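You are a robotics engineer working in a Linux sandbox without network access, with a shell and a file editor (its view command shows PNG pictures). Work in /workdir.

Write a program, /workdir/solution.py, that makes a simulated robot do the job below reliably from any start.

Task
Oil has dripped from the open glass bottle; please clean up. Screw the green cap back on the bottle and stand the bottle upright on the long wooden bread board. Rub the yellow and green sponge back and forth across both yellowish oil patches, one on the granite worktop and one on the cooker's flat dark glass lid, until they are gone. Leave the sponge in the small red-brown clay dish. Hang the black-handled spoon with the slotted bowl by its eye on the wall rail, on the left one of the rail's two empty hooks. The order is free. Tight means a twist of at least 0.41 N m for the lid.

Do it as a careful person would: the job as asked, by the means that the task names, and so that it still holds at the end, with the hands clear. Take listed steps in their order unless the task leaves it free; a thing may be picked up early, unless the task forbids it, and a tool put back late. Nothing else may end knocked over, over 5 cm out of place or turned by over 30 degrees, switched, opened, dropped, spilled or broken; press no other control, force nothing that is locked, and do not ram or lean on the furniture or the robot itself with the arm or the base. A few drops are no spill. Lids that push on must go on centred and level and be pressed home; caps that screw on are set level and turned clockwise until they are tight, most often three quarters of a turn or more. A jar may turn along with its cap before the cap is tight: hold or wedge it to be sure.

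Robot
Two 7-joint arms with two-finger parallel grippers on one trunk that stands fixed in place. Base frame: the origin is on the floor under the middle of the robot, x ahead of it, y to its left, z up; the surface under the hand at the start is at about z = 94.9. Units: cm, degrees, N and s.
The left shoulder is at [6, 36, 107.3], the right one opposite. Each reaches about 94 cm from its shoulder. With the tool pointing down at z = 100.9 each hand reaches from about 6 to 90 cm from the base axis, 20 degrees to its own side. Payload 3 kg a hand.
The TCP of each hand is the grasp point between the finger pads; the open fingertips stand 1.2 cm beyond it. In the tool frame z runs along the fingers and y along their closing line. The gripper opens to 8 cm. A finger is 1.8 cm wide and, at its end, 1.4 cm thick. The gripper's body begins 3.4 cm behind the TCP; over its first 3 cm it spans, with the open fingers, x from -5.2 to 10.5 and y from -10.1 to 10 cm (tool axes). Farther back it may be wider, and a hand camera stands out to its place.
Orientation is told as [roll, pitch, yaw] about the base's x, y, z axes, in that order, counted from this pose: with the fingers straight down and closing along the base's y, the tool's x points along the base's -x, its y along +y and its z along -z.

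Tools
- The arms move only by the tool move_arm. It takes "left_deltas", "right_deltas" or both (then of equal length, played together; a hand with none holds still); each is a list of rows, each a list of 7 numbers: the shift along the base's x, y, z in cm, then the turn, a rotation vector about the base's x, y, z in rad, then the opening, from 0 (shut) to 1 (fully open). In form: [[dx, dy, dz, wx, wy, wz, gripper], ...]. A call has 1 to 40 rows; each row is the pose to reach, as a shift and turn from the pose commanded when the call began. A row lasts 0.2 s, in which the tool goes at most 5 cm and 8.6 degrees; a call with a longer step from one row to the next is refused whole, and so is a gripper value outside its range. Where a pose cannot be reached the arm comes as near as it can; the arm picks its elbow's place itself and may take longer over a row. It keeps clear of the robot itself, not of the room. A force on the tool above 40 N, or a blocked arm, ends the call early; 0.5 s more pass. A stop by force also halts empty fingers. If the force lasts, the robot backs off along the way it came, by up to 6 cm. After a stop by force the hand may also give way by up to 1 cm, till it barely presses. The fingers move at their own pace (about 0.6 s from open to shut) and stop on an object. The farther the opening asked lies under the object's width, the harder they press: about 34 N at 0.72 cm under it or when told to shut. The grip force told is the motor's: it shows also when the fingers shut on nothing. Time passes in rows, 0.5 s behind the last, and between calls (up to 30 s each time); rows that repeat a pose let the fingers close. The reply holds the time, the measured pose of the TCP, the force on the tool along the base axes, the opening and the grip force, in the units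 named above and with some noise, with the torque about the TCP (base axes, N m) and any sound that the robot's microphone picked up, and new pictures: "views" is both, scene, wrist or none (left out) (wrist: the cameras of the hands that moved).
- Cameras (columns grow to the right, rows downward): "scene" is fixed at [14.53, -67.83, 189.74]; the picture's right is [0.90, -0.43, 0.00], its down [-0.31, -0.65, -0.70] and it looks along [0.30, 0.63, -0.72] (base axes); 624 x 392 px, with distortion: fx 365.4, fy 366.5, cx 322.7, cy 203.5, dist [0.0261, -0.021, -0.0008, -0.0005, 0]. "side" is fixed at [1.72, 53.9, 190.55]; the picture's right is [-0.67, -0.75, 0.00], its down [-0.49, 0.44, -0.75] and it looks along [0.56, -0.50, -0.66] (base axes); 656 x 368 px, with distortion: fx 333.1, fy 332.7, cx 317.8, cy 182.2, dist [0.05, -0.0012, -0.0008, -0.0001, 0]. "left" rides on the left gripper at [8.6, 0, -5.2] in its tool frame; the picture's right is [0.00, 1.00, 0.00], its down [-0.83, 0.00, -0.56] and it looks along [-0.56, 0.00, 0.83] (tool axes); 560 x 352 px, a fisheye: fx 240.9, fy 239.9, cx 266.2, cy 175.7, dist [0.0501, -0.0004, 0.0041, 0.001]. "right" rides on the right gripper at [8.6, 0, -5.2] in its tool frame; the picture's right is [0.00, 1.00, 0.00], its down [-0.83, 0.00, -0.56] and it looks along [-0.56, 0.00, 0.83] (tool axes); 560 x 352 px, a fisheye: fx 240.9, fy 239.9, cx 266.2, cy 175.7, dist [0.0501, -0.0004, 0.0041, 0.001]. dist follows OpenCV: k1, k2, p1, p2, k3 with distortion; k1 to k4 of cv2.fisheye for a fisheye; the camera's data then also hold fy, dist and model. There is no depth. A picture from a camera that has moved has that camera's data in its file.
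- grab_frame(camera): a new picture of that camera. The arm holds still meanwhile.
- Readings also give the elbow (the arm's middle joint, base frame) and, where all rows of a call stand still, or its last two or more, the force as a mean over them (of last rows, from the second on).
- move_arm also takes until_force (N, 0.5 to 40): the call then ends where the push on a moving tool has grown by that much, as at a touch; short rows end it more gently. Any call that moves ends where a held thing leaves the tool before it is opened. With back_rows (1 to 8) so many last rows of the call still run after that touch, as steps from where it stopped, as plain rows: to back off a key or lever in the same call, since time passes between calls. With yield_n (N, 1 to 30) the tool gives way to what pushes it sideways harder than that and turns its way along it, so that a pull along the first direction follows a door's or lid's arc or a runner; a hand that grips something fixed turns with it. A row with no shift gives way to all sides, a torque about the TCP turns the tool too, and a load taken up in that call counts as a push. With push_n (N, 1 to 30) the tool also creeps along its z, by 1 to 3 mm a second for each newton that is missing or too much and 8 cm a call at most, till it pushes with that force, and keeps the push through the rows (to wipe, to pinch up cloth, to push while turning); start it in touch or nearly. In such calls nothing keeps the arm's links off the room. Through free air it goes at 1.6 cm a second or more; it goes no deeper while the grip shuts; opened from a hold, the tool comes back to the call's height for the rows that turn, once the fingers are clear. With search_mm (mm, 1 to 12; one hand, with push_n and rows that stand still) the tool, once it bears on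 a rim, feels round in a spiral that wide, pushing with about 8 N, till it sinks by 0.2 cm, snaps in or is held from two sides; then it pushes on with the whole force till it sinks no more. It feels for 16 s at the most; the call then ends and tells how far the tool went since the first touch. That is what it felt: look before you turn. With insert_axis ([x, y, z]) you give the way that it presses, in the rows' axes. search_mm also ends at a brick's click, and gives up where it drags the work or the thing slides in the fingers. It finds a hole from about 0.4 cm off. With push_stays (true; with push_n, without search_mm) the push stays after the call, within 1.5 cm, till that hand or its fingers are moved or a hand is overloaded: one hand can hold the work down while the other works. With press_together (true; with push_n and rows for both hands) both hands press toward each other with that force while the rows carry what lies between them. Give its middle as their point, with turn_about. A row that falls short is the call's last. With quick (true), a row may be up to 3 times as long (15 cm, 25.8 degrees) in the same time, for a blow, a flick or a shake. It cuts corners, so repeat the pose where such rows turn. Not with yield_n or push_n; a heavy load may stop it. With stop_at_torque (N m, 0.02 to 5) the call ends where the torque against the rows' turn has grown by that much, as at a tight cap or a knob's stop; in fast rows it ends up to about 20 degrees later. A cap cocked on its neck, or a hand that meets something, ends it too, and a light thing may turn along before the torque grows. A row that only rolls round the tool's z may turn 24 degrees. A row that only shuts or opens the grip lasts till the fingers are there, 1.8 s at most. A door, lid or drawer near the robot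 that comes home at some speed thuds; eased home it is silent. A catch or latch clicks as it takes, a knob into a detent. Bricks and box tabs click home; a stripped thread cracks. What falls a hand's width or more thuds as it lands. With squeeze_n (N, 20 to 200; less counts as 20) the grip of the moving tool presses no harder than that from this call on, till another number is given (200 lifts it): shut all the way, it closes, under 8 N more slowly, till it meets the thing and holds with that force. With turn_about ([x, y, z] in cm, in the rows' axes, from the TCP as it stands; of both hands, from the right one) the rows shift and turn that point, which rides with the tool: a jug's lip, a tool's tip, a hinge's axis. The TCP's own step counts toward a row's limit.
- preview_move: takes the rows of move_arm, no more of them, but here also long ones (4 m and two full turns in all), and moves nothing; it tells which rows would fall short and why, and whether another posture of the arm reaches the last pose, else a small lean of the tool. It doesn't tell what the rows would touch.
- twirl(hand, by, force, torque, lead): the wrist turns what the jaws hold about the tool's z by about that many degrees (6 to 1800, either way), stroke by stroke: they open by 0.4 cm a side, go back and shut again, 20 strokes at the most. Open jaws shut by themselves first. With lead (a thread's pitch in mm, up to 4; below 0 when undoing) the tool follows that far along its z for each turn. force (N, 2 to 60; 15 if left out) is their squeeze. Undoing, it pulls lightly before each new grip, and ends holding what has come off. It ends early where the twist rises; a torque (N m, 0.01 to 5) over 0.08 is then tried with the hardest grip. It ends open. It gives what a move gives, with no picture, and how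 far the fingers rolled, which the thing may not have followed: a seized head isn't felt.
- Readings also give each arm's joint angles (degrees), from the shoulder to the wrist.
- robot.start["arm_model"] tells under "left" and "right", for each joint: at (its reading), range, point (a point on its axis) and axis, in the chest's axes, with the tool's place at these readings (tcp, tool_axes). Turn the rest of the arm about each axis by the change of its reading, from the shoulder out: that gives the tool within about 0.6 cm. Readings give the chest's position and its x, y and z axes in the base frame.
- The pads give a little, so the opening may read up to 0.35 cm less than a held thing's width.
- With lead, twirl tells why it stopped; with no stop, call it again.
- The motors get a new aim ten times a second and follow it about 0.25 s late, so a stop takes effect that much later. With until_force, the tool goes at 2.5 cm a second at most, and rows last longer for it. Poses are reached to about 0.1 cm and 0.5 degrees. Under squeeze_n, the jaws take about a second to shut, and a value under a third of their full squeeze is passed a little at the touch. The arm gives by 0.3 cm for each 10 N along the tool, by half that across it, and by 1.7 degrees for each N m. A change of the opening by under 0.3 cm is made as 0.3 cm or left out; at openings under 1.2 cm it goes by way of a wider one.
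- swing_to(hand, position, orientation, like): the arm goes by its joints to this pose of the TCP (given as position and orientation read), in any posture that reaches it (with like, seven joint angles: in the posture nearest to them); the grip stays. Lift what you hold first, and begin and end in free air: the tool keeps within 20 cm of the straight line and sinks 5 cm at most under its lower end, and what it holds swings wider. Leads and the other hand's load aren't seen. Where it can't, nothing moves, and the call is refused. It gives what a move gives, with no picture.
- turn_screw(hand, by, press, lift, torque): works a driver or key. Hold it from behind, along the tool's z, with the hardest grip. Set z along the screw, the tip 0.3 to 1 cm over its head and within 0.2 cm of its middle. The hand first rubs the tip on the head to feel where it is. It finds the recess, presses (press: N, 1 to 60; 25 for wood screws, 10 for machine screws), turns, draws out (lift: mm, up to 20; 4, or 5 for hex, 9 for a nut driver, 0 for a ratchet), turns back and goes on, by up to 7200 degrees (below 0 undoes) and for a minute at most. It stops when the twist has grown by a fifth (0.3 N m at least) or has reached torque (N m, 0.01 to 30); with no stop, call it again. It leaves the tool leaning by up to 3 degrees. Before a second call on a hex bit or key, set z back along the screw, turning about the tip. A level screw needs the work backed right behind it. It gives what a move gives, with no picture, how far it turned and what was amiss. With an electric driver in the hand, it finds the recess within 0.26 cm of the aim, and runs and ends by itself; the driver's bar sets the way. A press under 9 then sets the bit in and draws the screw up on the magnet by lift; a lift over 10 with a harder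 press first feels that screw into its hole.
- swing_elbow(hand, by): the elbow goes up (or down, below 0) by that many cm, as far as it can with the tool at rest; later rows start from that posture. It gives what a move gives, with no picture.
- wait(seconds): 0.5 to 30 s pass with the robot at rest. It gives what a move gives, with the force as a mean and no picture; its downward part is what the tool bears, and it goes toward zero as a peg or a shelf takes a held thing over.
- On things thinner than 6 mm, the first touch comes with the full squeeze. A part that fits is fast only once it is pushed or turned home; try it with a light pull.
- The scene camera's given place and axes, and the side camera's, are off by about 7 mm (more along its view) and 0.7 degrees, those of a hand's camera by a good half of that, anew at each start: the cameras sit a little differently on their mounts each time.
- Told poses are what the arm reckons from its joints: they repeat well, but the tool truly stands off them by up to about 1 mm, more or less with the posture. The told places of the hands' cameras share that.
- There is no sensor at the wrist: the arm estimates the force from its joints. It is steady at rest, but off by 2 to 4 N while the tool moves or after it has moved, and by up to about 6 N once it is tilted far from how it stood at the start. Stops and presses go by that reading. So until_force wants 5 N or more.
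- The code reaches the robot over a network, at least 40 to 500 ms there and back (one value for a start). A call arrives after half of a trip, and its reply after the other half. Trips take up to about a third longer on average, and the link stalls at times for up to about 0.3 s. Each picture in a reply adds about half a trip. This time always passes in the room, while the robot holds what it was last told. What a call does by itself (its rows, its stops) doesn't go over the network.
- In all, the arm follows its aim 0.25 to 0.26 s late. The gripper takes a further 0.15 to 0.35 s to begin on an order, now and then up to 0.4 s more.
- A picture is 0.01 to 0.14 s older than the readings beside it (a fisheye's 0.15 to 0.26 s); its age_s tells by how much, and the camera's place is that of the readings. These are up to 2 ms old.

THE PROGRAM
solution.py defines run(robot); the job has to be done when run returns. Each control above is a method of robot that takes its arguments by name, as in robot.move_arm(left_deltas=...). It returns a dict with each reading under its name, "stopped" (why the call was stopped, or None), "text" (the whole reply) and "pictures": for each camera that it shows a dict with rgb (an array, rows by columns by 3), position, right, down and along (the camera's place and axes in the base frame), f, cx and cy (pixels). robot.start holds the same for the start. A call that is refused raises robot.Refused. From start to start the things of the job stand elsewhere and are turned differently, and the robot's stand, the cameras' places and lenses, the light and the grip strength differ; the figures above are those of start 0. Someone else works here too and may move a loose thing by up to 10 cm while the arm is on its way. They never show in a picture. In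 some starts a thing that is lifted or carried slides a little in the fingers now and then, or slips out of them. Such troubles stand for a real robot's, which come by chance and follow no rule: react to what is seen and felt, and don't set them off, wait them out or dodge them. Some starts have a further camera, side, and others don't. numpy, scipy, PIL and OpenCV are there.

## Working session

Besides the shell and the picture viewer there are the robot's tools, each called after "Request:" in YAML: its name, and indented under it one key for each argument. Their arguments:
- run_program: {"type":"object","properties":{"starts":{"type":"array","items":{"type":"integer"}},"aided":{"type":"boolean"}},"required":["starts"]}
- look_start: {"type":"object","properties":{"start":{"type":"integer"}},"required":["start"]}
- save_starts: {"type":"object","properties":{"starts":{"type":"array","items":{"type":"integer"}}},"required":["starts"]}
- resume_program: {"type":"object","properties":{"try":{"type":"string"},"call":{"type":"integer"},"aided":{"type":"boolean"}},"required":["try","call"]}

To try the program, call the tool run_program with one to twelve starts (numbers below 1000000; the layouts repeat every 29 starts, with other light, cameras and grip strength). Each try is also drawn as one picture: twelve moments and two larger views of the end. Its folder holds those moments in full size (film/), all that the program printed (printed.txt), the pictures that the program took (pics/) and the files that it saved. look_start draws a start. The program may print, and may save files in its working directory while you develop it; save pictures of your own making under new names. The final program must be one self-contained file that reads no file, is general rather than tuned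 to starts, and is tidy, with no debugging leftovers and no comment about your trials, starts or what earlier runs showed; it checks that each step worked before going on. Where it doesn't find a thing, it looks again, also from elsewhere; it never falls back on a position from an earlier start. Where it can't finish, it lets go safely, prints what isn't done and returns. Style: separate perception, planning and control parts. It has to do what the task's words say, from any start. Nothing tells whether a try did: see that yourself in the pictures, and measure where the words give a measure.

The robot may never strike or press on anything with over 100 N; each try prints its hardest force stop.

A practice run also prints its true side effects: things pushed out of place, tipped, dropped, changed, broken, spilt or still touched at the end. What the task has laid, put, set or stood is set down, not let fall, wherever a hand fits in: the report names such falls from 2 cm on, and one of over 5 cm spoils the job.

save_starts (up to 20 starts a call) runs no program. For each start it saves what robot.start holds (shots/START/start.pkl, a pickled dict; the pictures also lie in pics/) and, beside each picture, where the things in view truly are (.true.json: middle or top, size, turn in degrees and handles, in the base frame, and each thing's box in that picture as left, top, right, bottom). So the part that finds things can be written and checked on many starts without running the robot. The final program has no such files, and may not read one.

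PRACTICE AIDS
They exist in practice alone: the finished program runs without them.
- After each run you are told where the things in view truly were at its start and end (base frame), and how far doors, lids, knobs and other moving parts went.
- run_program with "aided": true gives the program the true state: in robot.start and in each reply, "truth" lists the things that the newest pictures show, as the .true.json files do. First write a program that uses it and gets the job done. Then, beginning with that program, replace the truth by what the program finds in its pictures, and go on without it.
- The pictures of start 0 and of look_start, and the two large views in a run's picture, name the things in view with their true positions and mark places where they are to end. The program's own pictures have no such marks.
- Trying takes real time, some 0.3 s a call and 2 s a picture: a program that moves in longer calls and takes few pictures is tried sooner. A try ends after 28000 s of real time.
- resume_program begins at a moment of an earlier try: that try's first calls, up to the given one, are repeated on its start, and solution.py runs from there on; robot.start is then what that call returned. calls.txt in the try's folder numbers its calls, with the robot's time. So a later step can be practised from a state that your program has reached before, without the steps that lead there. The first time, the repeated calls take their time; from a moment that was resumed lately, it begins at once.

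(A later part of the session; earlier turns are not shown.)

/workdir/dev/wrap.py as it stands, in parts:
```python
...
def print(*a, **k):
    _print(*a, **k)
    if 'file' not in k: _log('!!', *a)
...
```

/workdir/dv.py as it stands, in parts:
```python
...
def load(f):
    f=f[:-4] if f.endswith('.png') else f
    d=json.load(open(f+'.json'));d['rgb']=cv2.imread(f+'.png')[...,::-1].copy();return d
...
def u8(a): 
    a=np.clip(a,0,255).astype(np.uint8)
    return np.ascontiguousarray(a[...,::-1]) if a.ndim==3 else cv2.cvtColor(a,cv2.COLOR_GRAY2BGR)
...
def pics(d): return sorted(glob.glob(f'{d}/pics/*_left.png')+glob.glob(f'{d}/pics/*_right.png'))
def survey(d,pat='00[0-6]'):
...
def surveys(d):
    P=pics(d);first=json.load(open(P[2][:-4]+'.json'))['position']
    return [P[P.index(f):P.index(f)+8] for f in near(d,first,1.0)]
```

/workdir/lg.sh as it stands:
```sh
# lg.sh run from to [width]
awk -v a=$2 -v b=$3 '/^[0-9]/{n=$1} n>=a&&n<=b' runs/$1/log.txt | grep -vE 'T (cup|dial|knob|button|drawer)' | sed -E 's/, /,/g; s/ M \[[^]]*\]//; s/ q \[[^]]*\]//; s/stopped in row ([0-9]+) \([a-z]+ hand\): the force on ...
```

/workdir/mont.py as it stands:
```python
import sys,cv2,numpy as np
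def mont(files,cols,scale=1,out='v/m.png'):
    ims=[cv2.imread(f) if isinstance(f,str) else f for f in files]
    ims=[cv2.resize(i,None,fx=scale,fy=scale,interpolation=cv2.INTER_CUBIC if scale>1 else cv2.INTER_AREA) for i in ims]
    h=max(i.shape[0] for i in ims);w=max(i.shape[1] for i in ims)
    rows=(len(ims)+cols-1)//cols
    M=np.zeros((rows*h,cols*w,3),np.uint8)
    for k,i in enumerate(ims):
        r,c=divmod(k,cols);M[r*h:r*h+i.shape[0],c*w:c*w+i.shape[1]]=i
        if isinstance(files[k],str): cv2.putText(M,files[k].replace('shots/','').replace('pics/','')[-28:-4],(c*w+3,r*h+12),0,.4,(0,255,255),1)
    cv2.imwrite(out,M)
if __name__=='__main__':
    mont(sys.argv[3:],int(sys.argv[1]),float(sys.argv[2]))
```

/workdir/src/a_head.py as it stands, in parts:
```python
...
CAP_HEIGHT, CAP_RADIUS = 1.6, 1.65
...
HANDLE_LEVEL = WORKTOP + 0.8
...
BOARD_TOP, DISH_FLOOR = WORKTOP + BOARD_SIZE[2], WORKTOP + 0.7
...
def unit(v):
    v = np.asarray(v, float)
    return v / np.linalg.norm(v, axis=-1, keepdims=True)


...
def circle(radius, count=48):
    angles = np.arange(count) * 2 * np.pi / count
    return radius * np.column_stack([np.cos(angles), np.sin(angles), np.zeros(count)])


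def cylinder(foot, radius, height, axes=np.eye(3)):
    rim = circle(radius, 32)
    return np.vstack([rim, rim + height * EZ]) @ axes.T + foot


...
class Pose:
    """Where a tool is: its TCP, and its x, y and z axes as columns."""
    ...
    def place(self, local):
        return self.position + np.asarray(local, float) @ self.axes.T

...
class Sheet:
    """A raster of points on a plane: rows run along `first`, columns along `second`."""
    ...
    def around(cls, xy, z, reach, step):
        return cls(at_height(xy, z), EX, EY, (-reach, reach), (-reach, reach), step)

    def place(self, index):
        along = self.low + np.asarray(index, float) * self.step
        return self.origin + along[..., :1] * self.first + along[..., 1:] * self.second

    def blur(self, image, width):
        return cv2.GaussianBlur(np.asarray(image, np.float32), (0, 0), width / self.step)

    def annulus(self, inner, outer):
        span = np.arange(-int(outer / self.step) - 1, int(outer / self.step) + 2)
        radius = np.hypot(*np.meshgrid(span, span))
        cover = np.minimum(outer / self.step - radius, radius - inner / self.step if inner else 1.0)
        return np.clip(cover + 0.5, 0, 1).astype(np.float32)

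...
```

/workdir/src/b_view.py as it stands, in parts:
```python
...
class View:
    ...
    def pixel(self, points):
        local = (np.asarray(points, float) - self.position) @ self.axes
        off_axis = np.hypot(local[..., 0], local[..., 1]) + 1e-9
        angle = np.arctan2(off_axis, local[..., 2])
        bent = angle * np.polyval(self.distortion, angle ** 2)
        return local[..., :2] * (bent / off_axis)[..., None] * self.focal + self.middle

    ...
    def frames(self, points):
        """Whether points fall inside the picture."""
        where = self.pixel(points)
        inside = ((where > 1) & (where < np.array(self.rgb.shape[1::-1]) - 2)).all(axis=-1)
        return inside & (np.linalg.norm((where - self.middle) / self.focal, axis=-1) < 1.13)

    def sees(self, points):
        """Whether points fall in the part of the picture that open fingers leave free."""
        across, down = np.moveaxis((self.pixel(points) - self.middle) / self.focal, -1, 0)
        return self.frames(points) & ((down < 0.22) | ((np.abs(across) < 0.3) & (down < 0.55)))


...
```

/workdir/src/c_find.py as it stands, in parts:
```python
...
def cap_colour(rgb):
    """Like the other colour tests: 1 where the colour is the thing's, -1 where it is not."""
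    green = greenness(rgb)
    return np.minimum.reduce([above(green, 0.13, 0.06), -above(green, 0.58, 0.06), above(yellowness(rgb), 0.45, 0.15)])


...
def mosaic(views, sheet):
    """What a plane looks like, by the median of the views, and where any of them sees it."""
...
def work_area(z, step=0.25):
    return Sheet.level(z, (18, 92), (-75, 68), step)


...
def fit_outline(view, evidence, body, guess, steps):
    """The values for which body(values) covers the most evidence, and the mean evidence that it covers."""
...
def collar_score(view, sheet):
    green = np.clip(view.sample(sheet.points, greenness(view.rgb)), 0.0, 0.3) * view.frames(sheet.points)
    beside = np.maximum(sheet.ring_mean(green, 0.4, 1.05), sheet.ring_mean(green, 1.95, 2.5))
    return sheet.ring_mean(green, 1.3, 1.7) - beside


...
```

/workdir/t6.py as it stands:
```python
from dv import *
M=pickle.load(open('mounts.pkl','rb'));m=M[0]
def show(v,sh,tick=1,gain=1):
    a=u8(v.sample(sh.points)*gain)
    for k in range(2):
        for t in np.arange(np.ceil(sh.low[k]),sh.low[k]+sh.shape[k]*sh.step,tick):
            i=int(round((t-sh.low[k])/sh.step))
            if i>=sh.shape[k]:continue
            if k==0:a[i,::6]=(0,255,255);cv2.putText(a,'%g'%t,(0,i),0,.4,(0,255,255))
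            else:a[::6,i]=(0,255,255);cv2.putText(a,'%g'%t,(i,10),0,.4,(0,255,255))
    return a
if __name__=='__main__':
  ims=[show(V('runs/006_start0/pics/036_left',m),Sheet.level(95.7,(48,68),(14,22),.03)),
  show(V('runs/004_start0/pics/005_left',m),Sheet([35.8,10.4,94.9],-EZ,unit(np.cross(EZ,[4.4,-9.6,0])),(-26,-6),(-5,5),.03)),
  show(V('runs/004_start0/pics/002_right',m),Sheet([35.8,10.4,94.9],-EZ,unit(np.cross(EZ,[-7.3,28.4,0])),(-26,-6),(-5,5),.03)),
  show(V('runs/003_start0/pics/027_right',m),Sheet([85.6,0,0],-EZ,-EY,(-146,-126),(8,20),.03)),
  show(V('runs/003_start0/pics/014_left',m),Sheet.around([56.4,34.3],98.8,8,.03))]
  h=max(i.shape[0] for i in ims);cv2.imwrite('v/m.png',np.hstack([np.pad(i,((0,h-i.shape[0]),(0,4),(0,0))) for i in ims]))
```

View /workdir/v/m.png

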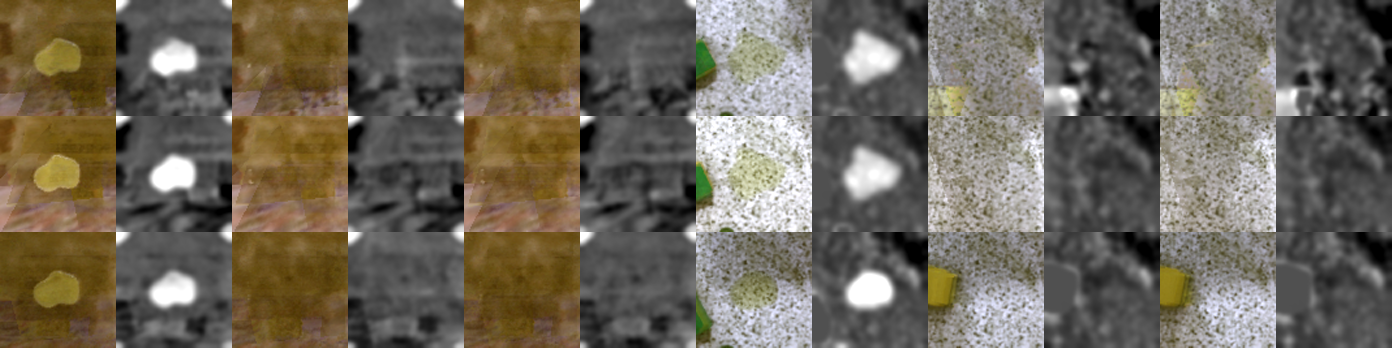

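```bash
cd /workdir && grep -n "stow_sponge" runs/007_start5/log.txt | head -1 | cut -c1-20; bash lg.sh 007_start5 255 300 150 | grep -vE 'views_from|survey/move_both|calibrate' | sed -E 's/ \[-?0\.[0-9],-?0\.[0-9],-?0\.[0-9]\]//' | tail -42 | head -34; python3 - <<'EOF'
from dv import *
for f in pics('runs/007_start5'):
    n=int(os.path.basename(f)[:3])
    if 341<n<366: print(f)
EOF
```

```text
657:299 t758.7 stow_
267 t673.3 move_both L [40.0,20.02,127.02] F [-1.0,-0.1,-1.6] w 8.0 0.0 
267 t673.3 move_both R [40.01,-19.93,127.03] F [-1.6,-2.1,0.4] w 6.5 0.1 
 = find_dish (([48.61,41.98,98.5]),-90.4) 0.5s
 = find_sponge (([48.05,-23.16, 96.5]),-0.6) 0.4s
277 t695.9 fetch/take/park/go/move L [33.94,42.95,127.03] F [-1.2,-0.6,-1.5] w 8.0 0.1 
278 t698.8 fetch/take/go/move R [48.09,-23.18,107.13] F [-1.4,-0.4,0.1] w 7.8 0.1 
279 t699.8 fetch/take/look_again/look R [48.09,-23.18,107.14] F [-1.4,-0.5,0.0] w 7.8 0.1 
 = find_sponge (([48.03,-23.1 , 96.5]),-1.5) 0.1s
280 t701.9 fetch/take/move R [48.08,-23.1,100.23] [0.0,-0.3,-1.5] F [-0.8,-1.2,-0.6] w 7.8 0.2 
281 t704.1 fetch/take/feel R [48.0,-23.1,97.22] [0.0,-0.3,-1.5] F [-1.9,-2.5,0.5] w 7.8 0.1 
282 t707.6 fetch/take/grip R [47.99,-23.09,97.22] [-0.1,0.2,-1.4] F [-1.8,-1.9,2.6] w 2.7 14.8 
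283 t711.3 rub/carry/move R [54.87,-46.79,100.19] F [-0.1,-0.1,-1.2] w 2.35 17.8 
 T sponge [54.9 -46.8 99.2] tilt None yaw None
284 t712.7 rub/move R [54.87,-46.76,98.13] F [0.1,-0.6,-1.2] w 2.35 18.2 
 T sponge [54.9 -46.8 97.1] tilt None yaw None
285 t714.5 rub/feel R [54.95,-46.82,97.0] F [-1.8,-2.3,0.5] w 2.38 17.7 TOUCH5
 T sponge [54.9 -46.8 96.3] tilt None yaw None
286 t723.2 rub/move R [54.79,-51.79,96.64] F [-0.8,2.1,6.3] w 2.38 18.6 
 T sponge [54.8 -51.7 96.2] tilt None yaw None
287 t731.2 rub/move R [56.84,-51.76,96.65] F [-0.8,2.5,5.5] w 2.38 18.3 
 T sponge [56.9 -51.7 96.2] tilt None yaw None
 = plan_rest (([48. ,-21. , 96.5]),0.0) 0.3s
288 t735.5 lay_aside/carry/move R [47.97,-21.18,99.96] F [-1.9,-1.5,-0.9] w 2.35 18.0 
 T sponge [48. -21.2 98.9] tilt None yaw None
289 t736.9 lay_aside/put_down/move R [47.99,-21.01,98.57] F [-1.4,-1.3,-0.9] w 2.35 17.5 
 T sponge [48. -21. 97.6] tilt None yaw None
290 t739.7 lay_aside/put_down/feel R [48.05,-20.94,97.22] F [-2.4,-1.4,3.8] w 2.38 18.3 TOUCH10
 T sponge [48. -21. 96.6] tilt None yaw None
291 t741.4 lay_aside/put_down/grip R [48.03,-20.96,97.11] F [-2.2,-0.1,1.6] w 6.5 0.0 
292 t743.8 lay_aside/put_down/move R [47.99,-21.01,107.26] F [-1.1,-1.7,-1.5] w 6.5 0.1 
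 T sponge [47.9 -18.5 96.5] tilt None yaw None
293 t747.1 is_clean/go/move R [53.9,-51.8,112.9] F [-1.4,-0.4,0.0] w 6.5 0.0 
294 t748.0 is_clean/look R [53.91,-51.76,112.89] F [-1.1,-0.5,-0.1] w 6.5 0.0 
295 t750.1 is_clean/go/move R [53.85,-41.71,112.89] F [1.1,-1.3,-1.0] w 6.5 0.1 
runs/007_start5/pics/345_left.png
runs/007_start5/pics/348_left.png
runs/007_start5/pics/350_left.png
runs/007_start5/pics/355_left.png
runs/007_start5/pics/360_left.png
runs/007_start5/pics/365_left.png
runs/007_start5/pics/365_right.png
```

```bash
cd /workdir && P=runs/007_start5/pics; python3 mont.py 3 0.85 $P/345_left.png $P/350_left.png $P/355_left.png $P/360_left.png runs/007_start1/pics/107_left.png runs/007_start5/pics/075_right.png; bash lg.sh 007_start5 299 313 150 | sed -E 's/ \[-?0\.[0-9],-?0\.[0-9],-?0\.[0-9]\]//' | tail -16;  bash lg.sh 007_start5 50 60 150 | grep -B3 capped | head; ls $P/07*png
```

```text
305 t770.4 fetch/take/move L [47.99,-18.54,100.18] [-0.2,0.0,1.4] F [-1.0,-0.6,0.6] w 8.0 0.1 
306 t772.4 fetch/take/feel L [47.99,-18.57,97.18] [-0.2,-0.1,1.0] F [-1.6,0.1,0.1] w 8.0 0.0 
307 t775.9 fetch/take/grip L [47.98,-18.61,97.28] [0.0,0.0,1.0] F w 2.64 15.1 
 = plan_sponge_place (([48.08,41.83,97.2]),0.0) 0.0s
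308 t782.3 carry_onto/carry/move L [48.09,41.9,102.48] F [-1.2,-0.2,-1.3] w 2.35 17.7 
 T sponge [48. 41.9 101.5] tilt None yaw None
309 t783.2 carry_onto/look L [48.09,41.86,102.47] F [-1.2,-0.3,-1.3] w 2.35 17.9 
 = find_past_load (([47.75,42.48,98.5]),-87.1) 0.1s
310 t785.0 put_down/move L [48.11,41.85,99.26] F [-1.1,0.8,0.8] w 2.35 17.9 
 T sponge [48. 41.9 98.3] tilt None yaw None
311 t787.7 put_down/feel L [48.12,41.81,97.92] F [-0.3,1.1,1.5] w 2.35 18.8 TOUCH10
 T sponge [48.1 41.8 97.4] tilt None yaw None
312 t789.3 put_down/grip L [48.03,41.81,97.79] F [-0.3,1.7,-0.3] w 6.5 0.3 
 T sponge [48.3 41.8 97.3] tilt None yaw None
313 t791.6 put_down/move L [48.11,41.84,107.87] F [-0.9,0.6,-1.1] w 6.5 0.1 
 T sponge [48.7 42.4 98.8] tilt None yaw None
56 t162.8 park/go/move L [33.93,43.09,127.03] [-0.2,0.0,-0.1] F [-0.2,-1.9,-1.1] w 8.0 0.1 
57 t166.8 go/move R [62.42,-2.23,128.3] [0.0,-0.2,0.0] F [-1.4,-0.4,0.3] w 5.25 0.0 
58 t167.7 look_again/look R [62.44,-2.27,128.27] [0.0,-0.1,0.1] F [-0.8,0.0,0.3] w 5.25 0.0 
 = find_capped_bottle None 0.1s
runs/007_start5/pics/076_right.png[ WARN:0@0.044] global loadsave.cpp:275 findDecoder imread_('runs/007_start5/pics/075_right.png'): can't open/read file: check file path/integrity
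Traceback (most recent call last):
  File "/workdir/mont.py", line 13, in <module>
    mont(sys.argv[3:],int(sys.argv[1]),float(sys.argv[2]))
    ~~~~^^^^^^^^^^^^^^^^^^^^^^^^^^^^^^^^^^^^^^^^^^^^^^^^^^
  File "/workdir/mont.py", line 4, in mont
    ims=[cv2.resize(i,None,fx=scale,fy=scale,interpolation=cv2.INTER_CUBIC if scale>1 else cv2.INTER_AREA) for i in ims]
         ~~~~~~~~~~^^^^^^^^^^^^^^^^^^^^^^^^^^^^^^^^^^^^^^^^^^^^^^^^^^^^^^^^^^^^^^^^^^^^^^^^^^^^^^^^^^^^^^^
cv2.error: OpenCV(4.12.0) /io/opencv/modules/imgproc/src/resize.cpp:4208: error: (-215:Assertion failed) !ssize.empty() in function 'resize'
```

View /workdir/v/m.png

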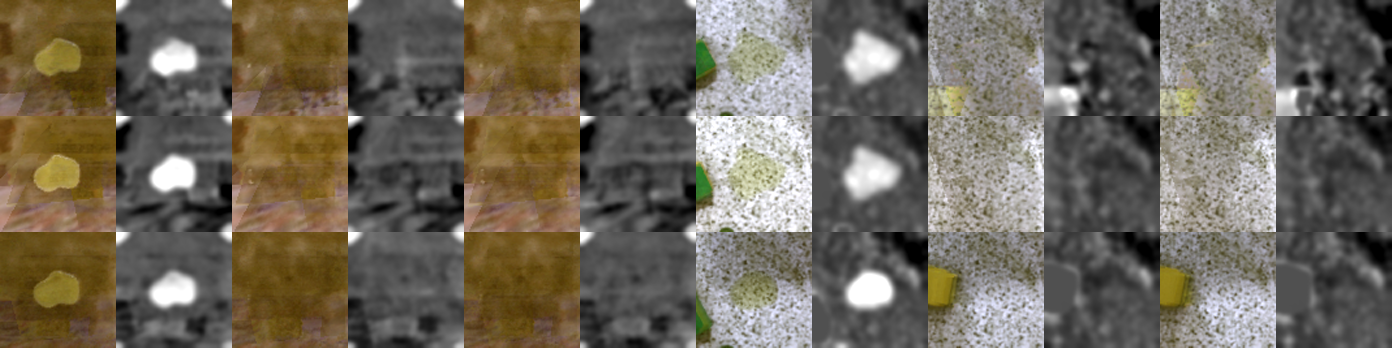

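```bash
cd /workdir && P=runs/007_start5/pics; python3 mont.py 3 0.9 $P/345_left.png $P/350_left.png $P/355_left.png $P/360_left.png runs/007_start1/pics/107_left.png runs/007_start5/pics/076_right.png
```

```text
(no output)
```

View /workdir/v/m.png

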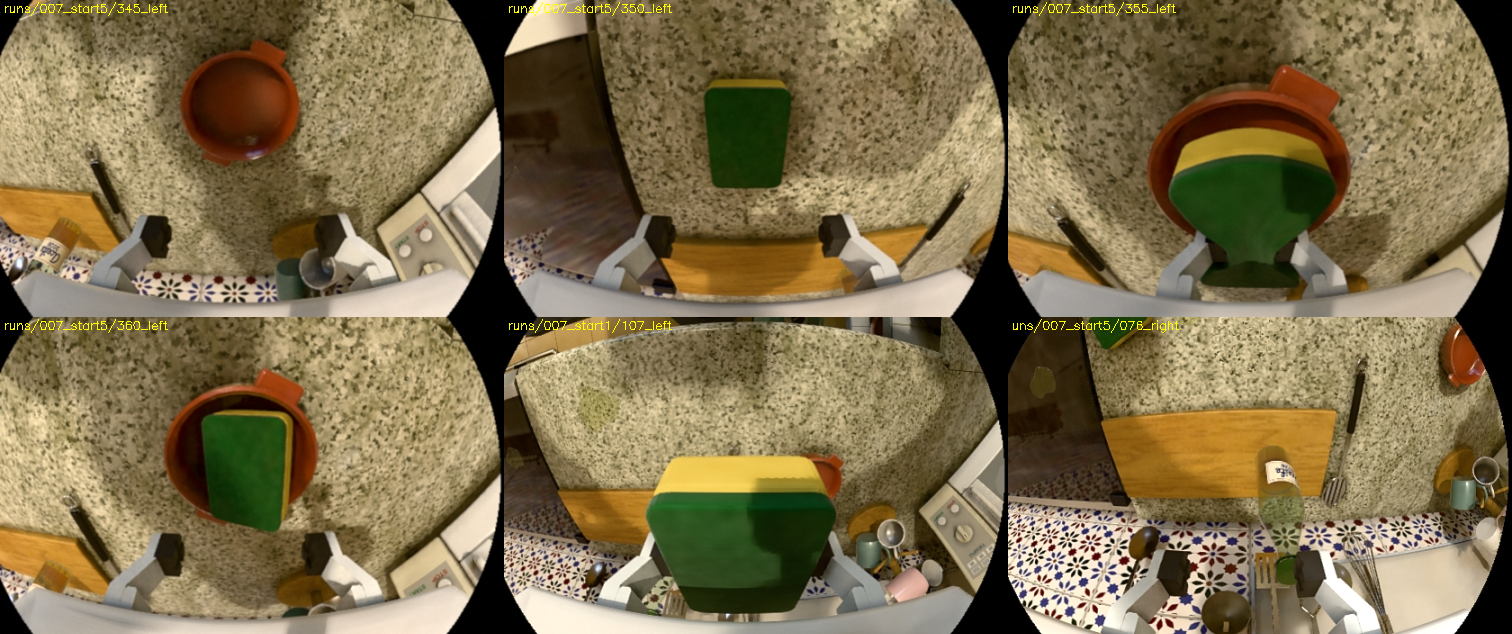

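```bash
cd /workdir && bash lg.sh 007_start17 20 135 140 | grep -E 'T (lid|bottle|dish|board)|cap_in_hand|Trouble|set_cap_on|find_bottle|take/grip' | sed -E 's/ \[-?0\.[0-9],-?0\.[0-9],-?0\.[0-9]\]//' | head -64; for s in 0 1 5 17; do echo == $s; bash lg.sh 007_start$s 0 999 | grep -E 'T (dish|board|spoon)|eye_in' | tr -d '\n' | sed 's/ tilt//g'; echo; done
```

```text
21 t52.5 fetch/take/grip R [51.13,17.61,117.99] [0.0,0.4,44.8] F w 2.69 33.8 
 T bottle [67.2 -14.2 110.2] tilt 0 yaw -66.0
 T bottle [67.2 -14.1 108.9] tilt 1 yaw -67.0
 = find_bottle (([67.39,-14.02, 96.5]),0.0) 0.1s
34 t79.9 fetch/take/grip R [51.97,-5.05,96.47] [0.0,0.1,30.2] F [-0.1,0.6,1.0] w 3.17 33.4 
 = cap_in_hand [0.09 0.04 1.57] 0.0s
 T lid [67.4 -14. 124.6] tilt 0 yaw -120.0
 = find_bottle (([67.37,-14. , 96.5]),0.0) 0.1s
 = find_bottle (([67.38,-14. , 96.5]),0.0) 0.1s
 T bottle [67.5 -14. 108.9] tilt 0 yaw -67.0
44 t103.8 set_cap_on/look R [67.39,-14.07,125.29] F [0.2,0.4,-0.2] w 3.17 33.7 
 = find_bottle (([67.58,-13.92, 96.5]),0.0) 0.1s
 = cap_in_hand None 0.0s
!! Trouble: the cap has slid in the fingers.
 T lid [51.1 3. 98.8] tilt 0 yaw -120.0
 T lid [51. 3. 97.1] tilt 0 yaw -120.0
 T lid [51.1 3. 95.7] tilt 0 yaw -120.0
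 T lid [49.1 -67.5 94.] tilt None yaw None
 = find_bottle None 0.9s
 = find_bottle None 1.8s
79 t189.0 fetch/take/grip R [51.01,3.07,96.52] [-0.1,-0.3,30.1] F [0.2,1.0,0.3] w 3.14 34.3 
 = cap_in_hand [0.05 -0. 1.62] 0.0s
 T lid [67.4 -14.1 124.5] tilt 1 yaw -151.0
 = find_bottle (([67.53,-14. , 96.5]),0.0) 0.1s
 = find_bottle (([67.53,-14. , 96.5]),0.0) 0.1s
89 t214.4 set_cap_on/look R [67.35,-14.06,125.26] F [0.3,0.3,-0.4] w 3.14 33.8 
 = find_bottle (([67.66,-13.95, 96.5]),0.0) 0.1s
 = cap_in_hand None 0.0s
!! Trouble: the cap has slid in the fingers.
 T lid [51. 3.1 98.8] tilt 0 yaw -151.0
 T lid [51.1 2.9 97.1] tilt 1 yaw -151.0
 T lid [51.1 3. 95.7] tilt 0 yaw -151.0
 T lid [51.1 3.5 95.7] tilt 0 yaw -151.0
 = find_bottle None 0.9s
 = find_bottle None 1.8s
124 t299.6 fetch/take/grip R [50.99,3.54,96.47] [0.1,0.1,30.0] F [0.9,1.2,1.5] w 3.14 34.0 
 = cap_in_hand [0.11 0.01 1.57] 0.0s
 T lid [67.6 -14.1 124.6] tilt 0 yaw 179.0
 = find_bottle (([67.68,-13.94, 96.5]),0.0) 0.1s
 = find_bottle (([67.68,-13.94, 96.5]),0.0) 0.1s
 T bottle [67.7 -13.9 108.9] tilt 0 yaw -66.0
134 t323.6 set_cap_on/look R [67.52,-14.06,125.32] F [-0.3,0.2,-0.2] w 3.14 33.9 
 = find_bottle (([67.85,-13.88, 96.5]),0.0) 0.1s
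 = cap_in_hand [-0.02 0.05 1.57] 0.0s
135 t325.5 set_cap_on/move R [67.88,-13.9,123.47] F [0.2,-0.2,0.7] w 3.14 34.1 
 T lid [67.9 -13.9 122.7] tilt 0 yaw 179.0
== 0
 T board [65.9 -10. 95.7] 0 yaw -90.0 T dish [56.4 34.3 96.8] 0 yaw -94.0 T spoon [66.6 18. 95.7] 90 yaw -90.0 T spoon [85.1 15.5 124.6] 0 yaw -90.0 T spoon [85. -24.5 119.6] 0 yaw -90.0 T spoon [66.6 18.2 95.7] 90 yaw -90.0
== 1
 T board [70. -8.5 95.7] 0 yaw -89.0 T dish [56.8 33.9 96.8] 0 yaw 143.0 T spoon [66.6 18.2 95.7] 90 yaw -90.0 T spoon [85.1 15.5 124.6] 0 yaw -90.0 T spoon [85. -24.5 119.6] 0 yaw -90.0 T spoon [57.8 -35.1 127.7] 90 yaw -90.0 T spoon [70.8 -19. 121.7] 5 yaw 95.0 T spoon [79.7 -13.2 121.6] 1 yaw 100.0 = eye_in_hand [6.17 0.1 0.38] (0.39230125136187477,(1.0400000000000003)) 0.2s T spoon [81.2 -13. 122.4] 2 yaw 100.0 T spoon [83.1 -13. 122.2] 2 yaw 100.0 T spoon [84.5 -13. 121.5] 2 yaw 100.0 T spoon [84.5 -13. 120.7] 2 yaw 100.0 T spoon [84.9 -13.1 120.7] 1 yaw 99.0
== 5
 T board [75. -8.5 95.7] 0 yaw -89.0 T dish [48.3 41.8 96.8] 0 yaw 156.0 T spoon [71.6 18.2 95.7] 90 yaw -90.0 T spoon [90. 15.5 124.6] 0 yaw -90.0 T spoon [90.1 -24.5 119.6] 0 yaw -90.0 T spoon [62.4 -35. 127.7] 90 yaw -90.0 T spoon [75.8 -18.7 122.1] 5 yaw 95.0 T spoon [84.8 -12.9 122.] 0 yaw 100.0 = eye_in_hand [6.4 0. 0.54] (0.43119585169367824,(1.0200000000000002)) 0.2s T spoon [86.6 -13. 122.4] 1 yaw 100.0 T spoon [88.3 -12.9 122.4] 1 yaw 100.0 T spoon [89.9 -13. 121.7] 1 yaw 100.0 T spoon [89.8 -13. 120.7] 1 yaw 100.0 T spoon [90. -12.9 120.7] 0 yaw 100.0
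== 17
 T board [70. 1.5 95.7] 0 yaw -89.0 T dish [35.3 39.9 96.8] 0 yaw 137.0 T spoon [66.6 28.2 95.7] 90 yaw -90.0 T spoon [85.1 25.5 124.6] 0 yaw -90.0 T spoon [85. -14.5 119.6] 0 yaw -90.0 T spoon [57.2 18.9 127.7] 89 yaw -90.0 T spoon [70.4 2.8 122.] 5 yaw 105.0 T spoon [79.3 -3.1 121.9] 0 yaw 100.0 = eye_in_hand [6.34 0.04 0.39] (0.4527057264348815,(1.0400000000000003)) 0.2s T spoon [81. -3. 122.2] 2 yaw 100.0 T spoon [82.8 -3. 122.1] 2 yaw 100.0 T spoon [84.2 -3.1 121.5] 2 yaw 100.0 T spoon [84.2 -3. 120.8] 2 yaw 101.0 T spoon [84.9 -3.3 120.7] 1 yaw 98.0
```

```bash
cd /workdir && sed -n 1,12p t15.py; cat > t18.py <<'EOF'
from dv import *
def tool(v):
    Rc=np.column_stack([[0,1,0],unit([-0.829,0,-0.559]),unit([-0.559,0,0.829])]);R=v.told_axes@Rc.T
    return Pose(v.told_position-R@[8.6,0,-5.2],R)
if __name__=='__main__':
  ims=[];ims2=[]
  for d in ['runs/007_start17','runs/007_start5','runs/007_start1','runs/007_start0']:
    vs,mk=survey(d)
    fs=[f for f in pics(d) if 'right' in f and abs(json.load(open(f[:-4]+'.json'))['position'][2]-130.5)<0.3]
    print([os.path.basename(f)[:3] for f in fs])
    for f in fs[2:9:3] if '17' in d else fs[2:3]:
        v=mk(f);t=tool(v);e=cap_colour(v.rgb)
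        print(f,fit_outline(v,e,lambda x: cylinder(t.place([*x,1.58]),CAP_RADIUS,-CAP_HEIGHT,t.axes),np.zeros(2),(.2,.1)),v.rgb[240:250,260:270].mean((0,1)),v.rgb[268:274,260:270].mean((0,1)))
        ims.append(u8(v.rgb[170:310,210:325]*1.5));ims2.append(u8(e[170:310,210:325]*120+128))
  mont(ims+ims2,6,2)
EOF
python3 t18.py
```

```text
import dv
from dv import *
from t6 import show
vs,mk=survey('runs/004_start0')
CAM=np.column_stack([[0,1,0],[-0.83,0,-0.56],[-0.56,0,0.83]])
st=pickle.load(open('shots/0/start.pkl','rb'))
v0=View('left',st['pictures']['left']);R0=Rotation.from_euler('xyz',st['left_orientation'],degrees=True).as_matrix()@DOWN
Cr=R0.T@v0.told_axes;Cp=R0.T@(v0.told_position-st['left_position'])
def tool(v):
    R=v.told_axes@Cr.T;return Pose(v.told_position-R@Cp,R)
if __name__=='__main__':
  print(Cp)
['050', '054', '059', '107', '111', '116', '160', '164', '168']
runs/007_start17/pics/059_right.png (array([-0.13,  0.04]), np.float64(0.20558129569381858)) [49.57 48.05  7.01] [25.23 39.63  3.05]
runs/007_start17/pics/116_right.png (array([0.06, 0.06]), np.float64(0.2389798999771003)) [53.38 53.8   7.44] [31.38 49.75  4.33]
runs/007_start17/pics/168_right.png (array([-0.  ,  0.07]), np.float64(0.3996858853484528)) [52.42 50.21  7.48] [27.09 43.18  2.68]
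['048', '052', '057', '102', '128', '152', '177']
runs/007_start5/pics/057_right.png (array([ 0.12, -0.01]), np.float64(0.41124661653372574)) [40.07 57.48  6.25] [37.57 49.43  6.52]
['024', '050', '054', '059']
runs/007_start1/pics/054_right.png (array([0.06, 0.1 ]), np.float64(0.5241187150288508)) [34.74 53.39  4.71] [31.75 39.47  5.15]
['024', '049', '053', '058']
runs/007_start0/pics/053_right.png (array([-0.09,  0.06]), np.float64(0.6899106099073526)) [25.38 42.1   3.24] [24.38 33.02  3.73]
```

View /workdir/v/m.png

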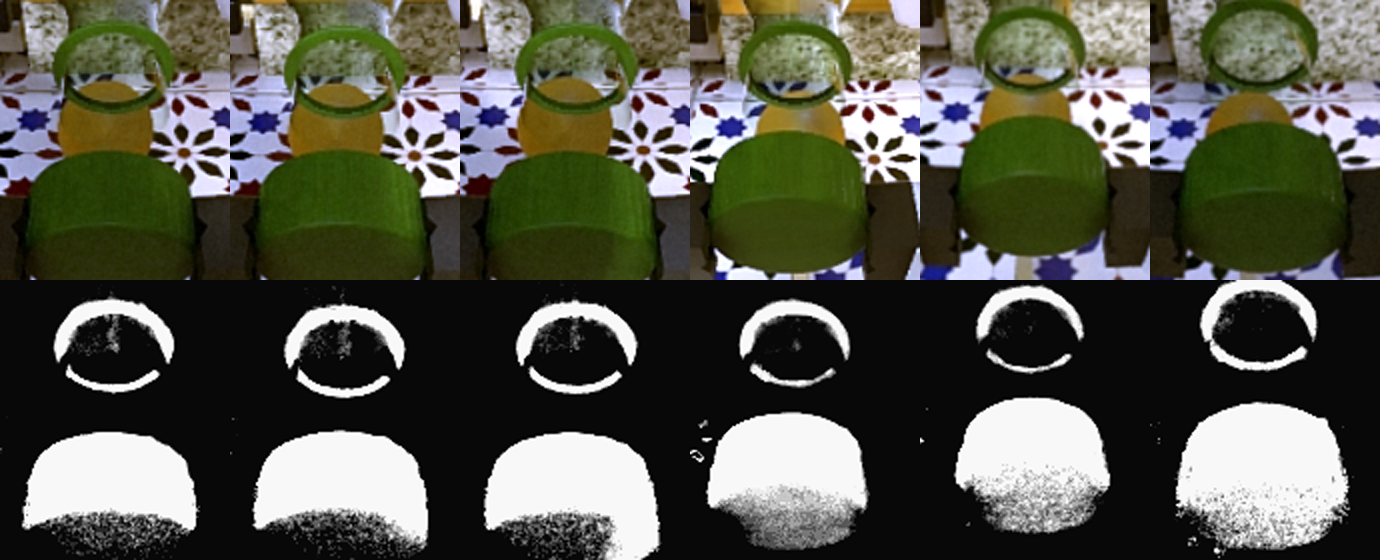

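```bash
cd /workdir && cat > t19.py <<'EOF'
from dv import *
d='runs/007_start17';vs,mk=survey(d);S=surveys(d);P=pics(d)
i=P.index(S[1][0]);vv=[mk(f) for f in P[i:i+16]]
sh=Sheet.around([67.5,-14],BOARD_TOP+23,5,0.1);ims=[]
for v in vv:
    sc=collar_score(v,sh);c=sh.points[50,50]
    print(v.hand,v.position,v.sees(c),round(float(sc[45:56,45:56].max()),3),round(float(sc[50,50]),3),'elev %.0f'%np.degrees(np.arcsin(unit(v.position-c)[2])))
    if v.frames(c): 
        im=u8(v.rgb);cv2.circle(im,tuple(v.pixel(c).astype(int)),25,(0,0,255),1);ims.append(im)
mont(ims,3,0.8)
EOF
python3 t19.py
```

```text
left [ 43.55  17.83 135.59] False 0.0 0.0 elev 22
right [ 42.61 -17.94 134.88] False 0.0 0.0 elev 31
left [ 43.1   30.14 134.36] False 0.0 0.0 elev 16
right [ 43.01 -30.87 133.29] False 0.025 0.018 elev 25
left [ 31.78  19.83 132.27] False 0.011 -0.031 elev 15
right [ 31.44 -19.9  131.13] False -0.011 -0.068 elev 18
left [ 46.74  12.95 135.23] False 0.0 0.0 elev 25
right [ 46.59 -12.23 134.42] True 0.086 0.06 elev 35
left [ 48.8  15.7 133.7] False 0.013 -0.011 elev 22
right [ 48.3  -15.83 132.64] False 0.114 0.082 elev 34
left [ 47.46  33.83 134.21] False 0.0 0.0 elev 16
right [ 46.78 -33.87 133.23] False 0.052 -0.015 elev 26
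left [ 32.08  35.79 134.82] False 0.0 0.0 elev 14
right [ 31.43 -36.   133.85] False 0.0 0.0 elev 19
left [ 31.85  19.81 132.25] False 0.014 -0.028 elev 15
right [ 31.41 -19.86 131.25] False -0.01 -0.055 elev 18
```

View /workdir/v/m.png

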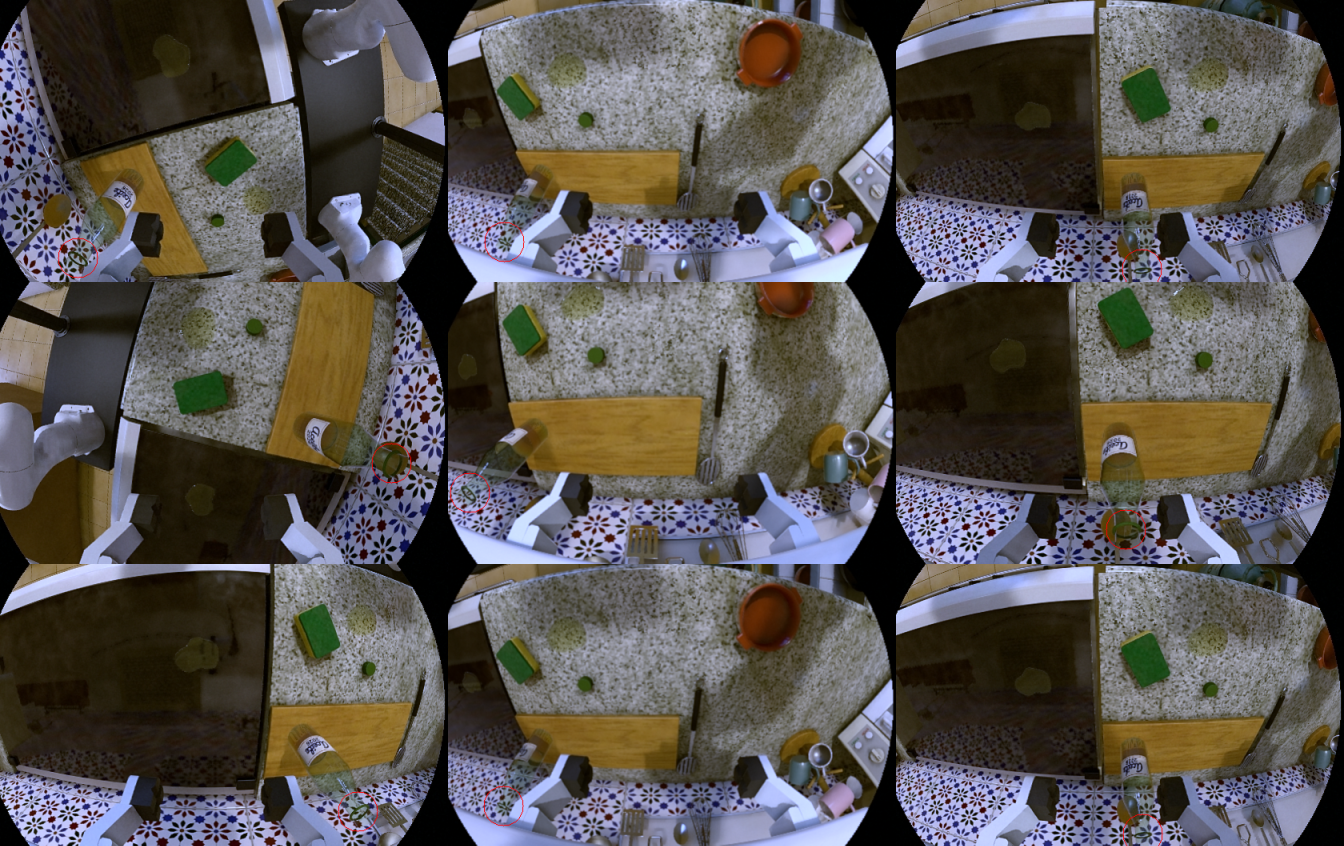

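```bash
cd /workdir && cat > t20.py <<'EOF'
from dv import *
ims=[]
for d in ['runs/007_start0','runs/007_start5']:
    vs,mk=survey(d)
    sheet = work_area(HANDLE_LEVEL, 0.2)
    colours, _ = mosaic(vs, sheet)
    level = sheet.blur(colours.max(axis=-1), 0.15)
    bridged = cv2.morphologyEx(sheet.blur(level, 0.3), cv2.MORPH_CLOSE, (sheet.annulus(0, 2.0) > 0.5).astype(np.uint8))
    m=(level < 0.47 * bridged) & (bridged > 35)
    ims+=[u8(colours),u8(m*255.)]
mont(ims,2,0.9)
EOF
python3 t20.py; sed -n 1,30p t7.py
```

```text
import dv
from dv import *
def err(th,c,yaw=None,per=180):
    if th is None:return 'NONE'
    return str((th.centre[:2]-np.array(c[:2])).round(2))+('' if yaw is None else '%.1f'%wrap(th.yaw-yaw,per))
def test(vs,s,ims):
    T=truth(s);o=np.array(T['6']['top'])-[84.8,-13,137.1];t=time.time()
    c=np.array(T['sponge']['corners'])[:,:2];e=max(c[1]-c[0],c[2]-c[1],key=np.linalg.norm)
    out=[s,'bot',err(find_bottle(vs),T['bottle']['centre']),'cap',err(find_cap(vs),o+[52,-15,0]),'spg',err(find_sponge(vs),T['sponge']['centre'],bearing(e)),'dish',err(find_dish(vs),T['dish']['centre']),'brd',err(find_board(vs),T['board']['centre'],T['board']['yaw']),'spn',err(find_spoon(vs),np.array(T['spoon']['centre'])-[8.25,0,0],0,360)]
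    for l in(0,1):
        p=find_patch(vs,l);out+=['p',None if p is None else np.r_[p.mean(0)[:2]-o[:2],np.ptp(p,axis=0)[:2]].round(0),'%.2f'%dv.DBG[1]]
        ims.append(u8(dv.DBG[0]*200+50))
    ims.append(u8(mosaic(vs,work_area(WORKTOP))[0]))
    print(*out,'%.1fs'%(time.time()-t))
if __name__=='__main__':
    ims=[]
    for s in(0,1,5,9,17,25): test(survey(f'runs/004_start{s}')[0],s,ims)
    mont(ims[:12],3,1)
```

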